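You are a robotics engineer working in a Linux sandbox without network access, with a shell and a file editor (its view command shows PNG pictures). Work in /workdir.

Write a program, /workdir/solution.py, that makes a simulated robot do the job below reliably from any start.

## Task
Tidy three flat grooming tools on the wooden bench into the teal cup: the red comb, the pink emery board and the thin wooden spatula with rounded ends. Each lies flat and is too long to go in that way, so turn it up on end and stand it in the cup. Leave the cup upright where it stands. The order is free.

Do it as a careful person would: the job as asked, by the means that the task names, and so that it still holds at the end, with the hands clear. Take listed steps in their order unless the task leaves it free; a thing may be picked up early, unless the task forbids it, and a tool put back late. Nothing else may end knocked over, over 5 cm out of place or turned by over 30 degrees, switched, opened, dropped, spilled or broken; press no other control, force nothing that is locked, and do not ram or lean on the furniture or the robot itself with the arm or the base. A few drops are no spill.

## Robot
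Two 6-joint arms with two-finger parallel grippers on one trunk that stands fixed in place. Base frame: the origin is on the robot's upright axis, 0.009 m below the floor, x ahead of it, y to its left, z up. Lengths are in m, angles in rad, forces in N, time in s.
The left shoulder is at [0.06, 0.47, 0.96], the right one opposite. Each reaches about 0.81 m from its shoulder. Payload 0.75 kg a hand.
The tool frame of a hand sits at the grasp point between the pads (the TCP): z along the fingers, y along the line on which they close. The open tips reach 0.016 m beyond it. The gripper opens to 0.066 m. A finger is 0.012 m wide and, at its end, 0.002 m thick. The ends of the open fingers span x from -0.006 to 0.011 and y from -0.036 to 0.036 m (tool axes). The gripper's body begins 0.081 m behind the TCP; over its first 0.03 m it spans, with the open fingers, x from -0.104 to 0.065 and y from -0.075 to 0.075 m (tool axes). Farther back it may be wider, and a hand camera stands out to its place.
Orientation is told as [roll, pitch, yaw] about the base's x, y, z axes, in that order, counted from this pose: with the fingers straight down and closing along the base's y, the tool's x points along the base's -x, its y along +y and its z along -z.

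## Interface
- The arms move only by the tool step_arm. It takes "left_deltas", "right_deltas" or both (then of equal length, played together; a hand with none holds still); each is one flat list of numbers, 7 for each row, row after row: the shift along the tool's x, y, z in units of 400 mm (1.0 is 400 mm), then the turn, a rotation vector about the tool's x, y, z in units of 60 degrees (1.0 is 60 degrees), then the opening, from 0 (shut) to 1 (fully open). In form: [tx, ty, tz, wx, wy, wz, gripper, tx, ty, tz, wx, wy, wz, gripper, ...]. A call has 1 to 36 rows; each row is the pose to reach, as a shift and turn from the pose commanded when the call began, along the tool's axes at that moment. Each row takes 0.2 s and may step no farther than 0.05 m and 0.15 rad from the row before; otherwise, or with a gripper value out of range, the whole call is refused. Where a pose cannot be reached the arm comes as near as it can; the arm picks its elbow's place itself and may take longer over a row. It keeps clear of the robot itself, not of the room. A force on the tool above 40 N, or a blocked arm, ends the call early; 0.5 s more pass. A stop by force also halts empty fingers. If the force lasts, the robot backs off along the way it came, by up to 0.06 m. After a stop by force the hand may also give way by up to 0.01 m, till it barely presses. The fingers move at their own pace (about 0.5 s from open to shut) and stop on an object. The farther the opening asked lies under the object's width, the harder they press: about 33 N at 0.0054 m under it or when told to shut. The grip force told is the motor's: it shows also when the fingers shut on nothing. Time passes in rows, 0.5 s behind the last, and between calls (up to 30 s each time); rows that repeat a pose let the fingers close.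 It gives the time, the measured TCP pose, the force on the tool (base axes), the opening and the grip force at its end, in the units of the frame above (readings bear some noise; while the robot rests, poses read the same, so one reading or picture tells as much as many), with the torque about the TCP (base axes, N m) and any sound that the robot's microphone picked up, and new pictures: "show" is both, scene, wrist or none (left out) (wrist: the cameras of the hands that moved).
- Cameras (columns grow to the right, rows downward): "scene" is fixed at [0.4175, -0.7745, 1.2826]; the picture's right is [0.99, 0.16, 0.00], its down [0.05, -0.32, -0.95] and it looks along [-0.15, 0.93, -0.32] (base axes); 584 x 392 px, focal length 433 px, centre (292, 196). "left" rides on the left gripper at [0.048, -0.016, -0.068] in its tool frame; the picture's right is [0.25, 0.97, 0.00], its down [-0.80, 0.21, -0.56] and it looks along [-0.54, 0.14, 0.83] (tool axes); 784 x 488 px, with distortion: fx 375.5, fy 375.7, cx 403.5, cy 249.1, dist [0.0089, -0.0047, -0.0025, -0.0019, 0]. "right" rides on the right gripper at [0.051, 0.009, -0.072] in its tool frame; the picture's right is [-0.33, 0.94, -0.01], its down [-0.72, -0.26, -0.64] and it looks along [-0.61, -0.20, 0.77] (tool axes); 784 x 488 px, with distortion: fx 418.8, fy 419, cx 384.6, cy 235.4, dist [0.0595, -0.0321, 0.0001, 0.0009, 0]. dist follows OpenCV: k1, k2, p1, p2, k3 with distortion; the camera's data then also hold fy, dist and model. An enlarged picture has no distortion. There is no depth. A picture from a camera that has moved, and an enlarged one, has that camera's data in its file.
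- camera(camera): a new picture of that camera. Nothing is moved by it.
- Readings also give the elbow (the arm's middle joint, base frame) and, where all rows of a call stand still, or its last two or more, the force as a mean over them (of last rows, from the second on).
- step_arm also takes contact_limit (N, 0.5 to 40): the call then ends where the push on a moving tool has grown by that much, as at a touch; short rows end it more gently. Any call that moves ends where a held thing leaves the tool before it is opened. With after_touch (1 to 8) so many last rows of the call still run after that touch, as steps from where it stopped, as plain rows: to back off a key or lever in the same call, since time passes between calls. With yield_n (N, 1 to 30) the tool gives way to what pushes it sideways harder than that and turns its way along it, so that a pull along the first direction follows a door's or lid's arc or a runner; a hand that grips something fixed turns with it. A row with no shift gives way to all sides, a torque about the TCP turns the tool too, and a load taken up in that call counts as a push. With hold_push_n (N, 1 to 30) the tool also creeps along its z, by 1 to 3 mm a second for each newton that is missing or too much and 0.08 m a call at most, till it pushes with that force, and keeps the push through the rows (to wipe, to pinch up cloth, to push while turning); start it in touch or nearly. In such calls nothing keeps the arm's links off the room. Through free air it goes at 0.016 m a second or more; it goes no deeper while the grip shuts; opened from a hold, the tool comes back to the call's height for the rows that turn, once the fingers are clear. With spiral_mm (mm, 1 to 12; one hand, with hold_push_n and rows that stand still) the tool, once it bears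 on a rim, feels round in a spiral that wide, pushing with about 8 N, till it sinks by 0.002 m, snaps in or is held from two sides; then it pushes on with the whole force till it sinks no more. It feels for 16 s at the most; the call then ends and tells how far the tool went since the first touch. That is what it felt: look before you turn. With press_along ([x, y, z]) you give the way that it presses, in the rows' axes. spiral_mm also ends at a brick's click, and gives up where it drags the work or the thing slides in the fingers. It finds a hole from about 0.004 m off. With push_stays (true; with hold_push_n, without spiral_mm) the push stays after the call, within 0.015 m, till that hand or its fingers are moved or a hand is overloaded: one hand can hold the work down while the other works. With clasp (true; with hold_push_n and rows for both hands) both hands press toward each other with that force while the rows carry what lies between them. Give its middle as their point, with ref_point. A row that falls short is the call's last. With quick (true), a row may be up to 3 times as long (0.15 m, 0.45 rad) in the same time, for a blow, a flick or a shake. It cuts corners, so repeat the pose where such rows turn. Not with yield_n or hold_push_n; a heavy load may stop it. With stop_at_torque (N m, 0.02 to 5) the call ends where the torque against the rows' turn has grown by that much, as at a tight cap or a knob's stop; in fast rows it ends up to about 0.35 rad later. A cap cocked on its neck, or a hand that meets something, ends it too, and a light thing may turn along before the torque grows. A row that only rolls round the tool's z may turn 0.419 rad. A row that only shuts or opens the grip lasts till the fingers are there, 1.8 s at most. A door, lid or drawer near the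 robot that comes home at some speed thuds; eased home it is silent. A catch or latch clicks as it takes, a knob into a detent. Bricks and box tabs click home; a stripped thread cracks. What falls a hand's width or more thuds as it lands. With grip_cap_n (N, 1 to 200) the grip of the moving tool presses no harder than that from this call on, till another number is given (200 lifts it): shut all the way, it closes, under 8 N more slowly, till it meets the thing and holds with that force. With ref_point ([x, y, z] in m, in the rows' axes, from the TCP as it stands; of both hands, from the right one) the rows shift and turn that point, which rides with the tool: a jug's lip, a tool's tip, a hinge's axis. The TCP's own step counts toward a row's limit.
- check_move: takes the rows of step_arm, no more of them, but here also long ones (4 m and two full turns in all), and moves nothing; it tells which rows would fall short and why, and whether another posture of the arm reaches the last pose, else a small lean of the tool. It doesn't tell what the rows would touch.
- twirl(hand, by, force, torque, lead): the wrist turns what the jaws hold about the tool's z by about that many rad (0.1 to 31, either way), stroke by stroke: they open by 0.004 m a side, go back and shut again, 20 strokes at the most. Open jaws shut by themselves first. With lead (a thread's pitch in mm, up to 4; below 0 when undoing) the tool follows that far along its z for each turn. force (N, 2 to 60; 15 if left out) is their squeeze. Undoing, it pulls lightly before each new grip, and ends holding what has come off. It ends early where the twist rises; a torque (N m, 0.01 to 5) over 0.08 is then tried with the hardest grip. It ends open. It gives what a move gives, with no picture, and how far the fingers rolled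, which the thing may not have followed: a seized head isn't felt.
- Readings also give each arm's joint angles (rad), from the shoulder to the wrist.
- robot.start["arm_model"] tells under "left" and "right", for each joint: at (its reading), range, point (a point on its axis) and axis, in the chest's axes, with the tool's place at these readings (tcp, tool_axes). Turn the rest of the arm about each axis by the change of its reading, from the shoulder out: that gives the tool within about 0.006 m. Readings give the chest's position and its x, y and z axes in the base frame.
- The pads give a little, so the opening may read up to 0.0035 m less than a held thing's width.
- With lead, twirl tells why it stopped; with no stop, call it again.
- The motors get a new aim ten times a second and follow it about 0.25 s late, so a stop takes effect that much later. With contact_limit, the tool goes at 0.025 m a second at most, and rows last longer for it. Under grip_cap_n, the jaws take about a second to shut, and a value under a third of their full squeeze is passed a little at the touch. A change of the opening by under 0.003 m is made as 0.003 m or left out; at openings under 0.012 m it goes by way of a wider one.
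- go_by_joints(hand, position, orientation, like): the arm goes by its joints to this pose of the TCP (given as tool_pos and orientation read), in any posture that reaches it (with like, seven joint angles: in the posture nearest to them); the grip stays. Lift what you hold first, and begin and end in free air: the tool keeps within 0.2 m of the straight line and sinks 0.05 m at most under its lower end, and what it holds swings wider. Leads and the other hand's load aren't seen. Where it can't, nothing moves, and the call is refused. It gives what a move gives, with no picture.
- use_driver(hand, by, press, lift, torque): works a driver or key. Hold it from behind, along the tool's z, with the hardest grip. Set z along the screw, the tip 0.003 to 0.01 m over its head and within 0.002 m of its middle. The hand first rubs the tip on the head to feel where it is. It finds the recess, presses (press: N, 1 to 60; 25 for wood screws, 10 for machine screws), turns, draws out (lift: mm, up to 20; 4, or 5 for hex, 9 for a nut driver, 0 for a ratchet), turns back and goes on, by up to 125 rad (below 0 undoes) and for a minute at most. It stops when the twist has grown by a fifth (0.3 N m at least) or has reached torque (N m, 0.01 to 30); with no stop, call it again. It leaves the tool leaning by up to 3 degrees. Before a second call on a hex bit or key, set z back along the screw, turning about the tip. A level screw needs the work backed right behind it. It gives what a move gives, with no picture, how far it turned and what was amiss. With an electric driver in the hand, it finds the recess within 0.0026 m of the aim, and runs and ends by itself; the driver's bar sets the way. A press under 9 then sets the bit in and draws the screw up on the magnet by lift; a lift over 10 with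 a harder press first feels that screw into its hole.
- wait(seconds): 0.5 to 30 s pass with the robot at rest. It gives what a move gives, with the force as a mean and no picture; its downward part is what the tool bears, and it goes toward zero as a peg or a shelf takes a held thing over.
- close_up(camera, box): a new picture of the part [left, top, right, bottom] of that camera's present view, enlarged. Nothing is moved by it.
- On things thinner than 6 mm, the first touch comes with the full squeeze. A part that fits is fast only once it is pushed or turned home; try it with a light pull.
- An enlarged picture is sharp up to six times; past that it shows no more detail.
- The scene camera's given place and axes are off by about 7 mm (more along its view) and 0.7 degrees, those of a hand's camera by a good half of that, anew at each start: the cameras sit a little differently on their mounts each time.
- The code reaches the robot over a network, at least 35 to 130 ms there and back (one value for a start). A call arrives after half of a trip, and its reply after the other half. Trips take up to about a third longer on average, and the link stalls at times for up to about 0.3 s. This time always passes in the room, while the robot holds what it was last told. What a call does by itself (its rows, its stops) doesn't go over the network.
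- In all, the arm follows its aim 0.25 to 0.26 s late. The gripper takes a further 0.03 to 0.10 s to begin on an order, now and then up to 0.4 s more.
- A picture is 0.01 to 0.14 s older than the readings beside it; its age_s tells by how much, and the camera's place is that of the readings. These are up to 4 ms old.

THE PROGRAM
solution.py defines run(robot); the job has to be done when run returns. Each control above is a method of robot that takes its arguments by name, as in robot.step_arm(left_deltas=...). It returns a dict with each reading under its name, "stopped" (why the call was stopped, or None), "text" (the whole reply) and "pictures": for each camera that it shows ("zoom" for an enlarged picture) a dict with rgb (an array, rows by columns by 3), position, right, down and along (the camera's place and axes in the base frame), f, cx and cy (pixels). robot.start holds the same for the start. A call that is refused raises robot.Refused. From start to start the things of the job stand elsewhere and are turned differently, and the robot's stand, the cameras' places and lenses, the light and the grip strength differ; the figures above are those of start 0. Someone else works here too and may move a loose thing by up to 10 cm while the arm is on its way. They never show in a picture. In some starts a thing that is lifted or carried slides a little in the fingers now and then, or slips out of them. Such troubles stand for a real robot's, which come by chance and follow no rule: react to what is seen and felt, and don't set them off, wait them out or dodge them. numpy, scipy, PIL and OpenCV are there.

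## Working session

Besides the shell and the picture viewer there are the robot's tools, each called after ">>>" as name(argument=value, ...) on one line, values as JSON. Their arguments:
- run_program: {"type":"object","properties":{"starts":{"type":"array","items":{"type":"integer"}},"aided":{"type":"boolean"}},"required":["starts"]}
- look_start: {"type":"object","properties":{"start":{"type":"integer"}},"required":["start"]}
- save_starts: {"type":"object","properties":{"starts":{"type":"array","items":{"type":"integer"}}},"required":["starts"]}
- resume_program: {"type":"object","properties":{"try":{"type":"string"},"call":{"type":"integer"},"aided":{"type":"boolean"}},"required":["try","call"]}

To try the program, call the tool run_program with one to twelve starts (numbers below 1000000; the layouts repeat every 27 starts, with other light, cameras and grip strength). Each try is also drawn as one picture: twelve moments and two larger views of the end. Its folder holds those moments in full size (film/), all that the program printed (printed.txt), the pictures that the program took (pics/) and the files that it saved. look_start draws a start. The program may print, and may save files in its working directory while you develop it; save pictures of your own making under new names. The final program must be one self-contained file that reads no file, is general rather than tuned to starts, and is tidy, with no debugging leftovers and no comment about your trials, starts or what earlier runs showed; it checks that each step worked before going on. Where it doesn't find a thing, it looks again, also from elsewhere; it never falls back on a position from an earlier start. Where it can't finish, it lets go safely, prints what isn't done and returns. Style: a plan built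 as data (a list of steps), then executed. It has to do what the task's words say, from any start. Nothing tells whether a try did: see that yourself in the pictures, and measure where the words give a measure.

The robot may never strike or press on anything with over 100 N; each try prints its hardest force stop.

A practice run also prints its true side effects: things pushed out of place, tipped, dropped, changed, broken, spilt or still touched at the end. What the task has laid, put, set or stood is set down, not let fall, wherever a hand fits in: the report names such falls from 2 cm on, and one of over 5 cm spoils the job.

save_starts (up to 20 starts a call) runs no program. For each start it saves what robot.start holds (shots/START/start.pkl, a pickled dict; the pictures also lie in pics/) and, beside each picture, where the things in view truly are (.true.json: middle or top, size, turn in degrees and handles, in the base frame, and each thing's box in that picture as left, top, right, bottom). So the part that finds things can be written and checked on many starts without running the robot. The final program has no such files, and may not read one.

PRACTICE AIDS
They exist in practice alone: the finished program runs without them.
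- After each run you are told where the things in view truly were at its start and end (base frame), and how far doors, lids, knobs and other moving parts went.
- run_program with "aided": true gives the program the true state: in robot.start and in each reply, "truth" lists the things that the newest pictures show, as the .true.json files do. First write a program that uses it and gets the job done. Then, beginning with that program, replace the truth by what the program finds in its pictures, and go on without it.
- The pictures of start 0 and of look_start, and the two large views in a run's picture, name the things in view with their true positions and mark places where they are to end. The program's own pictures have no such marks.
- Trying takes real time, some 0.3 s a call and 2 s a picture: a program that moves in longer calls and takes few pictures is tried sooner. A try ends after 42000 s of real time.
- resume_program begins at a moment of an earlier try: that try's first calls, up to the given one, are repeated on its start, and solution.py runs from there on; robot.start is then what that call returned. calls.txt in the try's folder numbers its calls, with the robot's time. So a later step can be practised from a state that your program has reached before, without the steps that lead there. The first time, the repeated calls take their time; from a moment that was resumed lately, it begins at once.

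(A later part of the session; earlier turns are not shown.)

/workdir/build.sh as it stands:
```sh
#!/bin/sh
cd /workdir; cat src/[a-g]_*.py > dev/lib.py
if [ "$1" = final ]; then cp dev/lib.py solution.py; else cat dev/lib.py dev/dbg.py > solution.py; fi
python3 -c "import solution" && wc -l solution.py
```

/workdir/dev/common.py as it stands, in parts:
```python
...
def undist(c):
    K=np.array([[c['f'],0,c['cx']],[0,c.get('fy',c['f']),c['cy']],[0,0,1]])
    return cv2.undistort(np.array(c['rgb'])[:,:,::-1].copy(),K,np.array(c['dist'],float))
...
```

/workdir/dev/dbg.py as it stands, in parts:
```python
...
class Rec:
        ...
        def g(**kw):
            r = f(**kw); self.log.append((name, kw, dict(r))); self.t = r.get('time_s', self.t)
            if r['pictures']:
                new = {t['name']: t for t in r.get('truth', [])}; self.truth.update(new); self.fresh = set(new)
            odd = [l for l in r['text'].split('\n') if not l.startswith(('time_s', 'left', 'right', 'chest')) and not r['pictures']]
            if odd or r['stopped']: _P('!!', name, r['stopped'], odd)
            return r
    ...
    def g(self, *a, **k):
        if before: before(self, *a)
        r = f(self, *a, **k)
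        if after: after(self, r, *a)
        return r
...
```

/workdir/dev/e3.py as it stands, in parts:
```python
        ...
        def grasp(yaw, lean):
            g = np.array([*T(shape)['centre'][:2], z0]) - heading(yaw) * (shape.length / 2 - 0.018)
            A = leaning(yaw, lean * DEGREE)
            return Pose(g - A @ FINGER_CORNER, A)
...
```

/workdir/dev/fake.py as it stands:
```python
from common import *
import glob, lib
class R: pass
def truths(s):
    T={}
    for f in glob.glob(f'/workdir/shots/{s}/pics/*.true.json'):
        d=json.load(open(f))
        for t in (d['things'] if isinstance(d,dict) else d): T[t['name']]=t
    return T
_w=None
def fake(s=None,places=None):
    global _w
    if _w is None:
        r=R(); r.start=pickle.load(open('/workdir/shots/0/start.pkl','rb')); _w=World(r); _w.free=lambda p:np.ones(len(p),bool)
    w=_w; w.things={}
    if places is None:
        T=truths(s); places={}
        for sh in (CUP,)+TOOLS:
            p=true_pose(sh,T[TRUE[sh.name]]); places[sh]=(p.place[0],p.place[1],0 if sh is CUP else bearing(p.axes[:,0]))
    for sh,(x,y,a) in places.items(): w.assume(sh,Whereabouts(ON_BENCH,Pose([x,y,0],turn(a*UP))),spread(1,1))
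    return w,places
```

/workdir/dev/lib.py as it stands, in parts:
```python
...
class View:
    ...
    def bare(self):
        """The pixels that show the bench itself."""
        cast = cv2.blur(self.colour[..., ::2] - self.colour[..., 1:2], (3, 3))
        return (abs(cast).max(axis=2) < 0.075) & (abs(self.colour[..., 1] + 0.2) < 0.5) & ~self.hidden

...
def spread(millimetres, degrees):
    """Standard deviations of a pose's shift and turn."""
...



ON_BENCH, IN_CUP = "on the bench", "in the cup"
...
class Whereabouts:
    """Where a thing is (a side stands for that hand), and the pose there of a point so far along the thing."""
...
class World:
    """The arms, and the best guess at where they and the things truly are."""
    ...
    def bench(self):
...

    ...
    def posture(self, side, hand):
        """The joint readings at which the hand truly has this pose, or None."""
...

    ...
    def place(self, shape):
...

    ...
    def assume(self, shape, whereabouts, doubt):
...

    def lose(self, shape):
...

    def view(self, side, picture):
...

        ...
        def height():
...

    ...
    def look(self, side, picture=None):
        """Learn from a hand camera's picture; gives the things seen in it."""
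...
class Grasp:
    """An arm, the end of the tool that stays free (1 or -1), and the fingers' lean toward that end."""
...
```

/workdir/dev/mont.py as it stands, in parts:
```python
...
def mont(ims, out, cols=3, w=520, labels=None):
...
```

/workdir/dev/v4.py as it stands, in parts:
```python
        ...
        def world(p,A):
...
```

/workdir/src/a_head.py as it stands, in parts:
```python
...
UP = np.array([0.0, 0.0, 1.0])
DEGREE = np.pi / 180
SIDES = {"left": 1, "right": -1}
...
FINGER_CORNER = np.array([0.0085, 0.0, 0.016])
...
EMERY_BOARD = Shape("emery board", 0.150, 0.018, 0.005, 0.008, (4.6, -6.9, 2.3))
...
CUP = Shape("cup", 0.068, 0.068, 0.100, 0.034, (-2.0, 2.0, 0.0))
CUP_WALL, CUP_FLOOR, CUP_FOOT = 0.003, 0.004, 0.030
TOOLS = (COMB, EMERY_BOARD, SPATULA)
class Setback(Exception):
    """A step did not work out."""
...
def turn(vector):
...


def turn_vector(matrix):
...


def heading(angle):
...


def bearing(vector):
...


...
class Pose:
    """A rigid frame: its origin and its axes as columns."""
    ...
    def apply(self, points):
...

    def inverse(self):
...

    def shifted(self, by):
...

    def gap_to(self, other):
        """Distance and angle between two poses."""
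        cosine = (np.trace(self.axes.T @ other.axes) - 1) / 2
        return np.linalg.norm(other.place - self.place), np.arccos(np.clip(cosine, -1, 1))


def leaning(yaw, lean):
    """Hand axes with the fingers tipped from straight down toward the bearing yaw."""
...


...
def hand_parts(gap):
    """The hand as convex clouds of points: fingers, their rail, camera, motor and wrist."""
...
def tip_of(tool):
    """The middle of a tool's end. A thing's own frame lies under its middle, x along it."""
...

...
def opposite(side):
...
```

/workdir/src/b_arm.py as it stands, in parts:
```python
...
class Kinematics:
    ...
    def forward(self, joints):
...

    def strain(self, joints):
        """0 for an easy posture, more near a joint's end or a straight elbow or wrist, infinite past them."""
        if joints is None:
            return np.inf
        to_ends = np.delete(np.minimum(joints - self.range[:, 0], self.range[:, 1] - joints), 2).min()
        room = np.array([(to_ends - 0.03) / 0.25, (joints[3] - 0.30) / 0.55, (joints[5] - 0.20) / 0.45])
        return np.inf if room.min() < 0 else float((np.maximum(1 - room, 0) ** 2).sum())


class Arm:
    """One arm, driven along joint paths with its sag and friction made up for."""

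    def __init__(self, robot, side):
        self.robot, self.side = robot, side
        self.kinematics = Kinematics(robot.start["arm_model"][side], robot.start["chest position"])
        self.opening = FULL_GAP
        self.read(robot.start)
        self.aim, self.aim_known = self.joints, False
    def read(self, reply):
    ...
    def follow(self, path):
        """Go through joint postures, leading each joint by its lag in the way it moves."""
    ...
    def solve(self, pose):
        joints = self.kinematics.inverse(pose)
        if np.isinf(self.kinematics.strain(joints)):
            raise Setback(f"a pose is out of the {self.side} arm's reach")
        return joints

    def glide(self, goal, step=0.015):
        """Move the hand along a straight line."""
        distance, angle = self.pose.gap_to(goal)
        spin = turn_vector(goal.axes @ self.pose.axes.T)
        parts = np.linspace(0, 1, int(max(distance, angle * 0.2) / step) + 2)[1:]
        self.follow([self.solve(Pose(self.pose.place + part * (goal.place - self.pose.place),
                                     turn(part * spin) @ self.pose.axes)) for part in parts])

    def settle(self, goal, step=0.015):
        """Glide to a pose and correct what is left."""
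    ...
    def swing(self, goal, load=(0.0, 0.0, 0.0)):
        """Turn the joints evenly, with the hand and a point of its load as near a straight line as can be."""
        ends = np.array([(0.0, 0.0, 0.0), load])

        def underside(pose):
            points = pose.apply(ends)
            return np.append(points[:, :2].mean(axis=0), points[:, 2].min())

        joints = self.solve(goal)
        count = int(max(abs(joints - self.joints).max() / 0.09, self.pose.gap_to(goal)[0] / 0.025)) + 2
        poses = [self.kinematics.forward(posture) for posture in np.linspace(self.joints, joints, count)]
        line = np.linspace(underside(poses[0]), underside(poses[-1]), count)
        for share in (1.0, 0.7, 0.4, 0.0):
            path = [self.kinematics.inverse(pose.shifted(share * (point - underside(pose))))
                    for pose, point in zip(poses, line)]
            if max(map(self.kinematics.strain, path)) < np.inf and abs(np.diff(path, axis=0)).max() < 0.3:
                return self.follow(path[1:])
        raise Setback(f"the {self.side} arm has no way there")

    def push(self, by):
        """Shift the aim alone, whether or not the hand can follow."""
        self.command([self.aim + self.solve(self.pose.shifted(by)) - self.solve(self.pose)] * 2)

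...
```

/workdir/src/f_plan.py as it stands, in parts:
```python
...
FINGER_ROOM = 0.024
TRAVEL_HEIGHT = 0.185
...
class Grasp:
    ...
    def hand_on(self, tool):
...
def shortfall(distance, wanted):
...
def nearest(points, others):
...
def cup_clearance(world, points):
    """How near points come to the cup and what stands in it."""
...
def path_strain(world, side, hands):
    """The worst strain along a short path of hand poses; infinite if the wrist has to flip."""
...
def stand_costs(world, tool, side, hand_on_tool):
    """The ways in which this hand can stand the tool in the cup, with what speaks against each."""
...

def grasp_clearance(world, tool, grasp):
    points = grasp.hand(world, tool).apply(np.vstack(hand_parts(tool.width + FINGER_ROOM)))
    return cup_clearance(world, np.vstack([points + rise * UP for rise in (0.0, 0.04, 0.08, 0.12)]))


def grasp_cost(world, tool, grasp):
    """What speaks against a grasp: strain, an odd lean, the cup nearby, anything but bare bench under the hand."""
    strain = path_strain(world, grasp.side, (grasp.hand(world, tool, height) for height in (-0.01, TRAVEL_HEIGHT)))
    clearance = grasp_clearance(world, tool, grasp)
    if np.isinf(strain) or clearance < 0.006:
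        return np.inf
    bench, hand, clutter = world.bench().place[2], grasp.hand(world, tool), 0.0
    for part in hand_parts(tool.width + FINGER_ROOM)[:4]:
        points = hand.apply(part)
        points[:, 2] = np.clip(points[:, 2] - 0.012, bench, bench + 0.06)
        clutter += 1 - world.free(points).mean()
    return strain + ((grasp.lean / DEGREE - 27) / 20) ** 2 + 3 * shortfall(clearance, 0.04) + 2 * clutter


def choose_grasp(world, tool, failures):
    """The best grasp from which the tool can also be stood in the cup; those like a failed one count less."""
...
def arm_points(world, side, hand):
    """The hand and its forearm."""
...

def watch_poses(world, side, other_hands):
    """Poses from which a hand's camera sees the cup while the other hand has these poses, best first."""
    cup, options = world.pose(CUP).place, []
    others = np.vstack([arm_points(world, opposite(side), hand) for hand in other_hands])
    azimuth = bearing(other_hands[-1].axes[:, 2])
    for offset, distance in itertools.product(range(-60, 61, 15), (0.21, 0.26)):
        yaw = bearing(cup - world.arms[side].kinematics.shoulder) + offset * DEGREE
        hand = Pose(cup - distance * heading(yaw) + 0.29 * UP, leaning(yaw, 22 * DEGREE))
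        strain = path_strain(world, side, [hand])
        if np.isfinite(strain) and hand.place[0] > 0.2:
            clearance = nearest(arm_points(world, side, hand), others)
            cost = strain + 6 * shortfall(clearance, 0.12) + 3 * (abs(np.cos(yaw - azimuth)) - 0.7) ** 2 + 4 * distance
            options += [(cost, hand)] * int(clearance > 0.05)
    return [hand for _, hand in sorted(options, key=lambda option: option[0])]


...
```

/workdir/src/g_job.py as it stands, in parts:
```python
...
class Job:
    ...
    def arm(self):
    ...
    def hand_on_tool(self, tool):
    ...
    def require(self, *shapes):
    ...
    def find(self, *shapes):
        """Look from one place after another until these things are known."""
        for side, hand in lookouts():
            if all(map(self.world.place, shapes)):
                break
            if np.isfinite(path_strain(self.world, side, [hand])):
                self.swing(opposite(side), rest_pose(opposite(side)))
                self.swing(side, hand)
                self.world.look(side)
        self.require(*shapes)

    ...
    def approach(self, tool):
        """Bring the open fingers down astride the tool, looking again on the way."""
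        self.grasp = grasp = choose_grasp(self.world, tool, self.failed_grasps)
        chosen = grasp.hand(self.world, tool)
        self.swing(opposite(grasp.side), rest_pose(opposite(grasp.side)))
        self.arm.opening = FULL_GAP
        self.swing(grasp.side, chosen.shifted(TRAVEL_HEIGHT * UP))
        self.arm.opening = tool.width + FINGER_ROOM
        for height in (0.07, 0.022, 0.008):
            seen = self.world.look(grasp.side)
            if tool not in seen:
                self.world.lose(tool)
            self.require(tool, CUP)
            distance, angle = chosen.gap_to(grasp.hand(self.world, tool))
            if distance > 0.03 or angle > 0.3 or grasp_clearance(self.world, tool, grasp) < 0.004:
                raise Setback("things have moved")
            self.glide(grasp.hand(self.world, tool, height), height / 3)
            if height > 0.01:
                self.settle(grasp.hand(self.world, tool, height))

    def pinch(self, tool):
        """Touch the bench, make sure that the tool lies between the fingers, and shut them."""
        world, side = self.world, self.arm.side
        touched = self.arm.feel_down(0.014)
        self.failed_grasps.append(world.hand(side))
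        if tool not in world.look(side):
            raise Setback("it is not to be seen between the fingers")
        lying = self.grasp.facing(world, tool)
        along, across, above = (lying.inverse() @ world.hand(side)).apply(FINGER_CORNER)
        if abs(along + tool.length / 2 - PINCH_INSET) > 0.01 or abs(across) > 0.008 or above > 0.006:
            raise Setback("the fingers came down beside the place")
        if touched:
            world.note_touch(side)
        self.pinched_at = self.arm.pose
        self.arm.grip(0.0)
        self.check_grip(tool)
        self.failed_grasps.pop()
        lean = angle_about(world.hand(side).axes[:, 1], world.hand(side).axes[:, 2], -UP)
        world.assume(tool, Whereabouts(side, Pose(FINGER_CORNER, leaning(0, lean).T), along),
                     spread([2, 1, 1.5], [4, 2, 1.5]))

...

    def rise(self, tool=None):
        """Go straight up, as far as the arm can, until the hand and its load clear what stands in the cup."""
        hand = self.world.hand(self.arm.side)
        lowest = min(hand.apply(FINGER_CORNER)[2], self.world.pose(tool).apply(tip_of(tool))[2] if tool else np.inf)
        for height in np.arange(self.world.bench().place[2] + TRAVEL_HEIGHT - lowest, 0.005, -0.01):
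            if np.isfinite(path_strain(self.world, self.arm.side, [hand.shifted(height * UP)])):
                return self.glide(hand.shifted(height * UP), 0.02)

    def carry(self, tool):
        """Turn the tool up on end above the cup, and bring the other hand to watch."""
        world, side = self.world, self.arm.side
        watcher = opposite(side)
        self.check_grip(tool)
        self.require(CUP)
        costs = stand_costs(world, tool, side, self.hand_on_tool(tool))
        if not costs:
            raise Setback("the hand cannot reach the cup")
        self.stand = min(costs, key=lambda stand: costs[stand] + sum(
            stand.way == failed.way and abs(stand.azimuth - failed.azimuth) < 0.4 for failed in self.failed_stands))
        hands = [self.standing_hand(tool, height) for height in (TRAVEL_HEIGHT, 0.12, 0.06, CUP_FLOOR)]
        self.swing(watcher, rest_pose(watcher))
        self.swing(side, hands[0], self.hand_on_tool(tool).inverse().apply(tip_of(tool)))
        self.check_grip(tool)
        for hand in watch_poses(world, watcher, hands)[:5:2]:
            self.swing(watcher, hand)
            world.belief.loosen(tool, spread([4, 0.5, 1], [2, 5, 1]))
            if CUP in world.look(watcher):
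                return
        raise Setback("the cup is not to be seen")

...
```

```bash
cd /workdir && python3 - <<'E'
p='src/a_head.py'; s=open(p).read()
s=s.replace('''    def gap_to(self''','''    def toward(self, other, share):
        return Pose(self.place + share * (other.place - self.place),
                    turn(share * turn_vector(other.axes @ self.axes.T)) @ self.axes)

    def gap_to(self''')
open(p,'w').write(s)

p='src/b_arm.py'; s=open(p).read()
a=s.index('    def strain(self'); b=s.index('class Arm')
s=s[:a]+'''    def room(self, joints):
        """How far a posture is from a joint's end, a straight elbow and a straight wrist; 1 is ample."""
        to_ends = np.delete(np.minimum(joints - self.range[:, 0], self.range[:, 1] - joints), 2).min()
        return np.array([(to_ends - 0.01) / 0.3, (joints[3] - 0.2) / 0.7, (joints[5] - 0.12) / 0.5])

    def allows(self, joints):
        return joints is not None and self.room(joints).min() > 0

    def strain(self, joints):
        """0 for an easy posture, infinite for one that leaves no room for corrections."""
        room = np.zeros(1) if joints is None else self.room(joints)
        return np.inf if room.min() < 0.25 else float(3 * (np.maximum(1 - room, 0) ** 2).sum())


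'''+s[b:]
s=s.replace("if np.isinf(self.kinematics.strain(joints)):","if not self.kinematics.allows(joints):")
s=s.replace('''        spin = turn_vector(goal.axes @ self.pose.axes.T)
        parts = np.linspace(0, 1, int(max(distance, angle * 0.2) / step) + 2)[1:]
        self.follow([self.solve(Pose(self.pose.place + part * (goal.place - self.pose.place),
                                     turn(part * spin) @ self.pose.axes)) for part in parts])
''','''        shares = np.linspace(0, 1, int(max(distance, angle * 0.2) / step) + 2)[1:]
        self.follow([self.solve(self.pose.toward(goal, share)) for share in shares])
''')
a=s.index('        poses = [self.kinematics.forward(posture)'); b=s.index('    def push(')
s=s[:a]+'''        even = np.linspace(self.joints, joints, count)
        poses = [self.kinematics.forward(posture) for posture in even]
        line = np.linspace(underside(poses[0]), underside(poses[-1]), count)
        for share in (1.0, 0.7, 0.4):
            path = [self.kinematics.inverse(pose.shifted(share * (point - underside(pose))))
                    for pose, point in zip(poses, line)]
            if all(map(self.kinematics.allows, path)) and abs(path - even).max() < 0.6 and \\
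                    min(posture[3] for posture in path) > min(*even[:, 3], 0.8) - 0.05:
                return self.follow(path[1:])
        self.follow(list(even[1:]))

'''+s[b:]
open(p,'w').write(s)

p='src/f_plan.py'; s=open(p).read()
a=s.index('def grasp_clearance('); b=s.index('    bench, hand, clutter')
s=s[:a]+'''def raised(world, side, hand, load=FINGER_CORNER):
    """The hand with it and a point of its load at travel height, tipped outward as far as the arm needs."""
    axis = np.cross(heading(bearing(hand.place - world.arms[side].kinematics.shoulder)), UP)
    options = []
    for tip in np.arange(0, 70, 10) * DEGREE:
        tipped = Pose(hand.place, turn(tip * axis) @ hand.axes)
        lowest = tipped.apply([FINGER_CORNER, load])[:, 2].min() - world.bench().place[2]
        option = tipped.shifted(max(TRAVEL_HEIGHT - lowest, 0) * UP)
        options.append((path_strain(world, side, [option]) + tip, option))
        if min(cost for cost, _ in options) < tip + 0.1:
            break
    return min(options, key=lambda pair: pair[0])[1]


def grasp_path(world, tool, grasp):
    """Hand poses from the pinch up to travel height."""
    low = grasp.hand(world, tool, 0.025)
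    high = raised(world, grasp.side, low, grasp.hand_on(tool).inverse().apply(tip_of(tool)))
    return [grasp.hand(world, tool), *(low.toward(high, share) for share in (0.0, 0.25, 0.5, 1.0))]


def grasp_clearance(world, tool, path):
    points = np.vstack(hand_parts(tool.width + FINGER_ROOM))
    return cup_clearance(world, np.vstack([hand.apply(points) for hand in path[:-1]]))


def grasp_cost(world, tool, grasp):
    """What speaks against a grasp: strain, an odd lean, the cup nearby, anything but bare bench under the hand."""
    if np.isinf(path_strain(world, grasp.side, [grasp.hand(world, tool)])):
        return np.inf
    path = grasp_path(world, tool, grasp)
    strain, clearance = path_strain(world, grasp.side, path), grasp_clearance(world, tool, path)
    if np.isinf(strain) or clearance < 0.008:
        return np.inf
'''+s[b:]
a=s.index('def watch_poses(')
s=s[:a]+'''def gaze(world, side, spot, offset, lean):
    """A hand pose from which the camera has a spot of the bench in plain view, turned by offset round that spot."""
    yaw = bearing(spot - world.arms[side].kinematics.shoulder) + offset
    return Pose(spot - (0.07 + 0.38 * lean) * heading(yaw) + 0.29 * UP, leaning(yaw, lean))


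def gaze_strain(world, side, hand):
    return path_strain(world, side, [hand]) if hand.place[0] > 0.2 else np.inf


def watch_poses(world, side, other_hands):
    """Poses from which a hand's camera sees the cup while the other hand has these poses, best first."""
    others = np.vstack([arm_points(world, opposite(side), hand) for hand in other_hands])
    azimuth, options = bearing(other_hands[-1].axes[:, 2]), []
    for offset, lean in itertools.product(range(-60, 61, 15), (22, 30, 38)):
        hand = gaze(world, side, world.pose(CUP).place, offset * DEGREE, lean * DEGREE)
        strain = gaze_strain(world, side, hand)
        clearance = nearest(arm_points(world, side, hand), others) if np.isfinite(strain) else 0
        if clearance > 0.05:
            slant = abs(np.cos(bearing(hand.axes[:, 2]) - azimuth))
            options.append((strain + 6 * shortfall(clearance, 0.12) + 3 * (slant - 0.7) ** 2 + lean / 30, hand))
    return [hand for _, hand in sorted(options, key=lambda option: option[0])]


def rest_pose(side):
    return Pose([0.27, 0.28 * SIDES[side], 1.2], leaning(-0.6 * SIDES[side], 5 * DEGREE))


def lookouts(world):
    """Hand poses from which the cameras between them see all the work area, each part from several sides."""
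    spots = (0.42, 0.0), (0.45, 0.2), (0.30, 0.05), (0.55, 0.08), (0.32, 0.28), (0.52, 0.35)
    for offset, (x, y), (side, sign) in itertools.product((0.0, 0.8), spots, SIDES.items()):
        spot = world.bench().apply([x, y * sign, 0])
        for lean in (0, 10, 20, 30):
            hand = gaze(world, side, spot, offset * sign, lean * DEGREE)
            if gaze_strain(world, side, hand) < 0.5:
                yield side, hand
                break
'''
open(p,'w').write(s)

p='src/g_job.py'; s=open(p).read()
s=s.replace('''        for side, hand in lookouts():
            if all(map(self.world.place, shapes)):
                break
            if np.isfinite(path_strain(self.world, side, [hand])):
                self.swing(opposite(side), rest_pose(opposite(side)))
                self.swing(side, hand)
                self.world.look(side)
''','''        for side, hand in lookouts(self.world):
            if all(map(self.world.place, shapes)):
                break
            self.swing(opposite(side), rest_pose(opposite(side)))
            self.swing(side, hand)
            self.world.look(side)
''')
a=s.index('        chosen = grasp.hand('); b=s.index('    def pinch(')
s=s[:a]+'''        planned = grasp_path(self.world, tool, grasp)
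        self.swing(opposite(grasp.side), rest_pose(opposite(grasp.side)))
        self.swing(grasp.side, planned[-1])
        self.arm.opening = tool.width + FINGER_ROOM
        for station in (2, 1, 0):
            if tool not in self.world.look(grasp.side):
                self.world.lose(tool)
            self.require(tool, CUP)
            path = grasp_path(self.world, tool, grasp)
            distance, angle = planned[0].gap_to(path[0])
            if distance > 0.03 or angle > 0.3 or grasp_clearance(self.world, tool, path) < 0.004:
                raise Setback("things have moved")
            if station:
                self.settle(path[station], 0.012 * station)
        self.glide(path[0].shifted(0.008 * UP), 0.003)

'''+s[b:]
a=s.index('    def rise('); b=s.index('    def carry(')
s=s[:a]+'''    def rise(self, tool=None):
        """Go up until the hand and its load clear what stands in the cup."""
        hand = self.world.hand(self.arm.side)
        load = self.hand_on_tool(tool).inverse().apply(tip_of(tool)) if tool else FINGER_CORNER
        self.glide(raised(self.world, self.arm.side, hand, load), 0.02)

'''+s[b:]
open(p,'w').write(s)
E
./build.sh; cd dev; cat > t4.py <<'E'
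from fake import *
np.set_printoptions(precision=2)
def seq(w,verbose):
    out=[];worst=0
    for tool in TOOLS:
        try: g=choose_grasp(w,tool,[])
        except Setback: out.append('%s NONE'%tool.name[:2]); worst=np.inf; w.lose(tool); continue
        gc=grasp_cost(w,tool,g); c=stand_costs(w,tool,g.side,g.hand_on(tool)); st=min(c,key=c.get); cup=w.pose(CUP).place
        hands=[st.tool(tool,cup,h)@g.hand_on(tool) for h in (TRAVEL_HEIGHT,0.12,0.06,CUP_FLOOR)]
        wp=watch_poses(w,opposite(g.side),hands)
        out.append('%s %s l%d g%.1f az%d/%d s%d c%.1f w%d'%(tool.name[:2],g.side[0],round(g.lean/DEGREE),gc,st.azimuth/DEGREE,st.way,round(st.stretch/DEGREE),c[st],len(wp)))
        worst=max(worst,gc)
        w.assume(tool,Whereabouts(IN_CUP,w.bench().inverse()@st.tool(tool,cup,CUP_FLOOR)),spread(1,1))
    return worst,' | '.join(out)
if __name__=='__main__':
    w,_=fake(0); print([(s[0],h.place[:2]) for s,h in lookouts(w)]); print(path_strain(w,'left',[rest_pose('left')]))
    for s in range(16):
        w,_=fake(s); t=time.time(); print(s,seq(w,1)[1],'%.0fs'%(time.time()-t))
E
python3 t4.py
```

```text
1418 solution.py
[('l', array([0.34, 0.11])), ('r', array([ 0.34, -0.11])), ('l', array([0.39, 0.24])), ('r', array([ 0.39, -0.24])), ('l', array([0.27, 0.11])), ('r', array([ 0.27, -0.11])), ('l', array([0.39, 0.21])), ('r', array([ 0.39, -0.21])), ('l', array([0.26, 0.32])), ('r', array([ 0.26, -0.32])), ('l', array([0.45, 0.37])), ('r', array([ 0.45, -0.37])), ('l', array([0.22, 0.02])), ('r', array([ 0.22, -0.02])), ('l', array([0.32, 0.17])), ('r', array([ 0.32, -0.17])), ('l', array([0.28, 0.05])), ('r', array([ 0.28, -0.05])), ('l', array([0.25, 0.27])), ('r', array([ 0.25, -0.27])), ('l', array([0.4 , 0.28])), ('r', array([ 0.4 , -0.28]))]
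0.101451143586945
0 co l l22 g0.1 az-114/-1 s0 c0.0 w13 | em r l27 g0.0 az106/-1 s0 c0.4 w12 | sp r l27 g0.0 az6/-1 s0 c0.8 w11 5s
1 co l l27 g0.0 az-124/-1 s0 c0.0 w12 | em r l12 g0.7 az20/-1 s0 c0.4 w13 | sp r l22 g0.2 az100/-1 s0 c1.1 w13 4s
2 co l l22 g0.1 az-124/-1 s0 c0.0 w12 | em r l27 g0.0 az21/-1 s0 c0.4 w12 | sp r l27 g0.0 az101/-1 s0 c1.1 w12 5s
3 co l l27 g0.0 az-119/-1 s0 c0.0 w10 | em r l12 g0.9 az20/-1 s0 c0.5 w12 | sp r l27 g0.0 az120/-1 s0 c0.8 w12 5s
4 co l l22 g0.1 az-72/-1 s0 c0.0 w17 | em r l27 g0.0 az72/-1 s0 c0.5 w15 | sp r l27 g0.0 az12/-1 s0 c5.9 w11 3s
5 co l l27 g0.0 az-9/1 s0 c0.0 w11 | em l l27 g0.1 az-29/-1 s0 c0.1 w11 | sp r l17 g0.2 az73/-1 s15 c1.7 w12 3s
6 co l l27 g0.0 az-109/-1 s0 c0.0 w14 | em r l27 g0.0 az96/-1 s0 c0.4 w17 | sp r l27 g0.0 az-3/-1 s30 c1.8 w14 5s
7 co l l27 g0.0 az-78/-1 s0 c0.0 w19 | em r l27 g0.0 az95/-1 s0 c0.4 w17 | sp r l27 g0.0 az5/-1 s0 c2.8 w13 5s
8 co l l27 g0.0 az-89/-1 s0 c0.0 w19 | em r l22 g0.1 az98/-1 s0 c0.4 w17 | sp r l22 g0.2 az-1/-1 s0 c2.2 w13 5s
9 co l l27 g0.0 az-73/-1 s0 c0.0 w17 | em r l27 g0.0 az74/-1 s0 c0.5 w19 | sp r l27 g0.0 az14/-1 s0 c5.2 w14 4s
10 co l l27 g0.0 az-115/-1 s0 c0.0 w13 | em r l27 g1.9 az87/-1 s0 c0.5 w17 | sp l l40 g0.5 az-15/-1 s0 c1.2 w11 6s
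11 co l l27 g0.0 az-88/-1 s0 c0.0 w15 | em r l27 g0.0 az117/-1 s0 c0.3 w14 | sp r l22 g0.1 az7/-1 s0 c1.2 w13 6s
12 co l l27 g0.0 az-8/1 s0 c0.0 w11 | em NONE | sp r l22 g0.1 az2/-1 s0 c0.0 w12 1s
13 co l l22 g0.2 az-105/-1 s0 c0.0 w16 | em r l27 g0.0 az83/-1 s0 c0.5 w16 | sp r l22 g0.1 az-6/-1 s30 c3.1 w11 3s
14 co l l27 g0.0 az-91/-1 s0 c0.0 w16 | em r l27 g0.0 az100/-1 s0 c0.4 w16 | sp r l22 g0.1 az0/-1 s0 c1.7 w13 3s
15 co l l27 g0.0 az-95/-1 s0 c0.0 w15 | em r l27 g0.0 az109/-1 s0 c0.3 w16 | sp r l27 g0.0 az0/-1 s0 c1.3 w13 5s
```

```bash
cd /workdir/dev; cat > t3.py <<'E'
from fake import *
np.set_printoptions(precision=2)
for s in (12,10):
 w,pl=fake(s); tool=EMERY_BOARD; print(pl[CUP],pl[tool])
 for side in SIDES:
  for way in (1,-1):
    for lean in (12,22,33,40,50):
        g=Grasp(side,way,lean*DEGREE); q=w.posture(side,g.hand(w,tool))
        if q is None: continue
        path=grasp_path(w,tool,g)
        print(side,way,lean,q,w.posture(side,path[-1]),'%.2f %.3f'%(path_strain(w,side,path),grasp_clearance(w,tool,path)))
E
python3 t3.py
```

```text
(np.float64(0.325), np.float64(0.045), 0) (np.float64(0.488), np.float64(0.034), np.float64(-0.24434609527920625))
left 1 12 [ 0.88  0.74  0.    1.07 -0.13  1.17  0.68] [ 0.88  0.57  0.    0.77 -0.13  1.46  0.64] 0.11 -0.000
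left 1 22 [ 0.92  0.64  0.    1.28 -0.29  0.94  0.82] [ 0.93  0.43  0.    1.05 -0.27  1.19  0.74] 0.00 -0.014
left 1 33 [ 0.97  0.57  0.    1.47 -0.57  0.74  1.08] [ 0.97  0.44  0.    1.05 -0.39  1.23  0.78] 0.00 -0.028
left 1 40 [ 1.    0.55  0.    1.56 -0.81  0.65  1.33] [ 1.    0.37  0.    1.21 -0.52  1.08  0.89] 0.00 -0.027
left 1 50 [ 1.05  0.54  0.    1.68 -1.24  0.62  1.75] [ 1.05  0.31  0.    1.39 -0.77  0.92  1.12] 0.00 -0.028
right 1 50 [ 1.19  1.16  0.    0.48 -0.87  1.42  1.53] [ 1.21  0.72  0.    0.86 -1.11  1.2   1.94] inf -0.028
(np.float64(0.418), np.float64(0.1), 0) (np.float64(0.466), np.float64(-0.046), np.float64(-0.3839724354387526))
left 1 12 [ 0.98  0.97  0.    0.62 -0.12  1.38  0.61] [ 0.99  0.47  0.    1.06 -0.17  0.92  0.69] 1.00 0.009
left 1 22 [ 1.02  0.81  0.    0.97 -0.26  1.07  0.72] [ 1.03  0.49  0.    1.03 -0.3   0.99  0.76] 0.00 0.009
left 1 33 [ 1.06  0.71  0.    1.21 -0.49  0.81  0.94] [ 1.07  0.49  0.    1.02 -0.43  1.02  0.82] 0.00 0.008
left 1 40 [ 1.09  0.67  0.    1.34 -0.71  0.69  1.15] [ 1.09  0.55  0.    0.92 -0.47  1.15  0.78] 0.00 0.008
left 1 50 [ 1.12  0.65  0.    1.47 -1.12  0.61  1.57] [ 1.12  0.45  0.    1.16 -0.7   0.93  0.99] 0.00 0.009
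right 1 12 [ 0.95  0.84  0.    0.87 -0.21  1.38  1.37] [ 0.96  0.51  0.    0.9  -0.24  1.34  1.39] 0.04 0.009
right 1 22 [ 1.02  0.81  0.    0.96 -0.39  1.32  1.49] [ 1.03  0.49  0.    0.98 -0.45  1.29  1.52] 0.00 0.009
right 1 33 [ 1.09  0.81  0.    1.02 -0.6   1.3   1.63] [ 1.1   0.63  0.    0.76 -0.61  1.53  1.48] 0.13 0.008
right 1 40 [ 1.13  0.82  0.    1.06 -0.73  1.3   1.72] [ 1.14  0.62  0.    0.82 -0.74  1.5   1.56] 0.04 0.008
right 1 50 [ 1.18  0.85  0.    1.08 -0.91  1.33  1.85] [ 1.19  0.63  0.    0.9  -0.92  1.49  1.67] 0.00 0.009
```

```bash
cd /workdir/dev; cat > t5.py <<'E'
from fake import *
ims=[];labs=[]
for s in (1,4,6,10,13,14):
    r=R(); r.start=pickle.load(open(f'../shots/{s}/start.pkl','rb')); w=World(r)
    for side in SIDES:
        v=w.view(side,r.start['pictures'][side]); im=undist(r.start['pictures'][side]); b=v.bare()
        im[~b]=im[~b]*0.4+np.array([150,0,0]); ims.append(im); labs.append(f'{s}{side[0]}')
mont(ims,'../pics/a.png',4,380,labs)
import glob
fs=sorted(glob.glob('../runs/006_start2/film/*')); print(fs)
E
rm -f ../pics/a.png; python3 t5.py
```

```text
['../runs/006_start2/film/00_0s.png', '../runs/006_start2/film/01_19s.png', '../runs/006_start2/film/02_38s.png', '../runs/006_start2/film/03_57s.png', '../runs/006_start2/film/04_74s.png', '../runs/006_start2/film/05_93s.png', '../runs/006_start2/film/06_116s.png', '../runs/006_start2/film/07_141s.png', '../runs/006_start2/film/08_173s.png', '../runs/006_start2/film/09_205s.png', '../runs/006_start2/film/10_240s.png', '../runs/006_start2/film/11_280s.png']
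```

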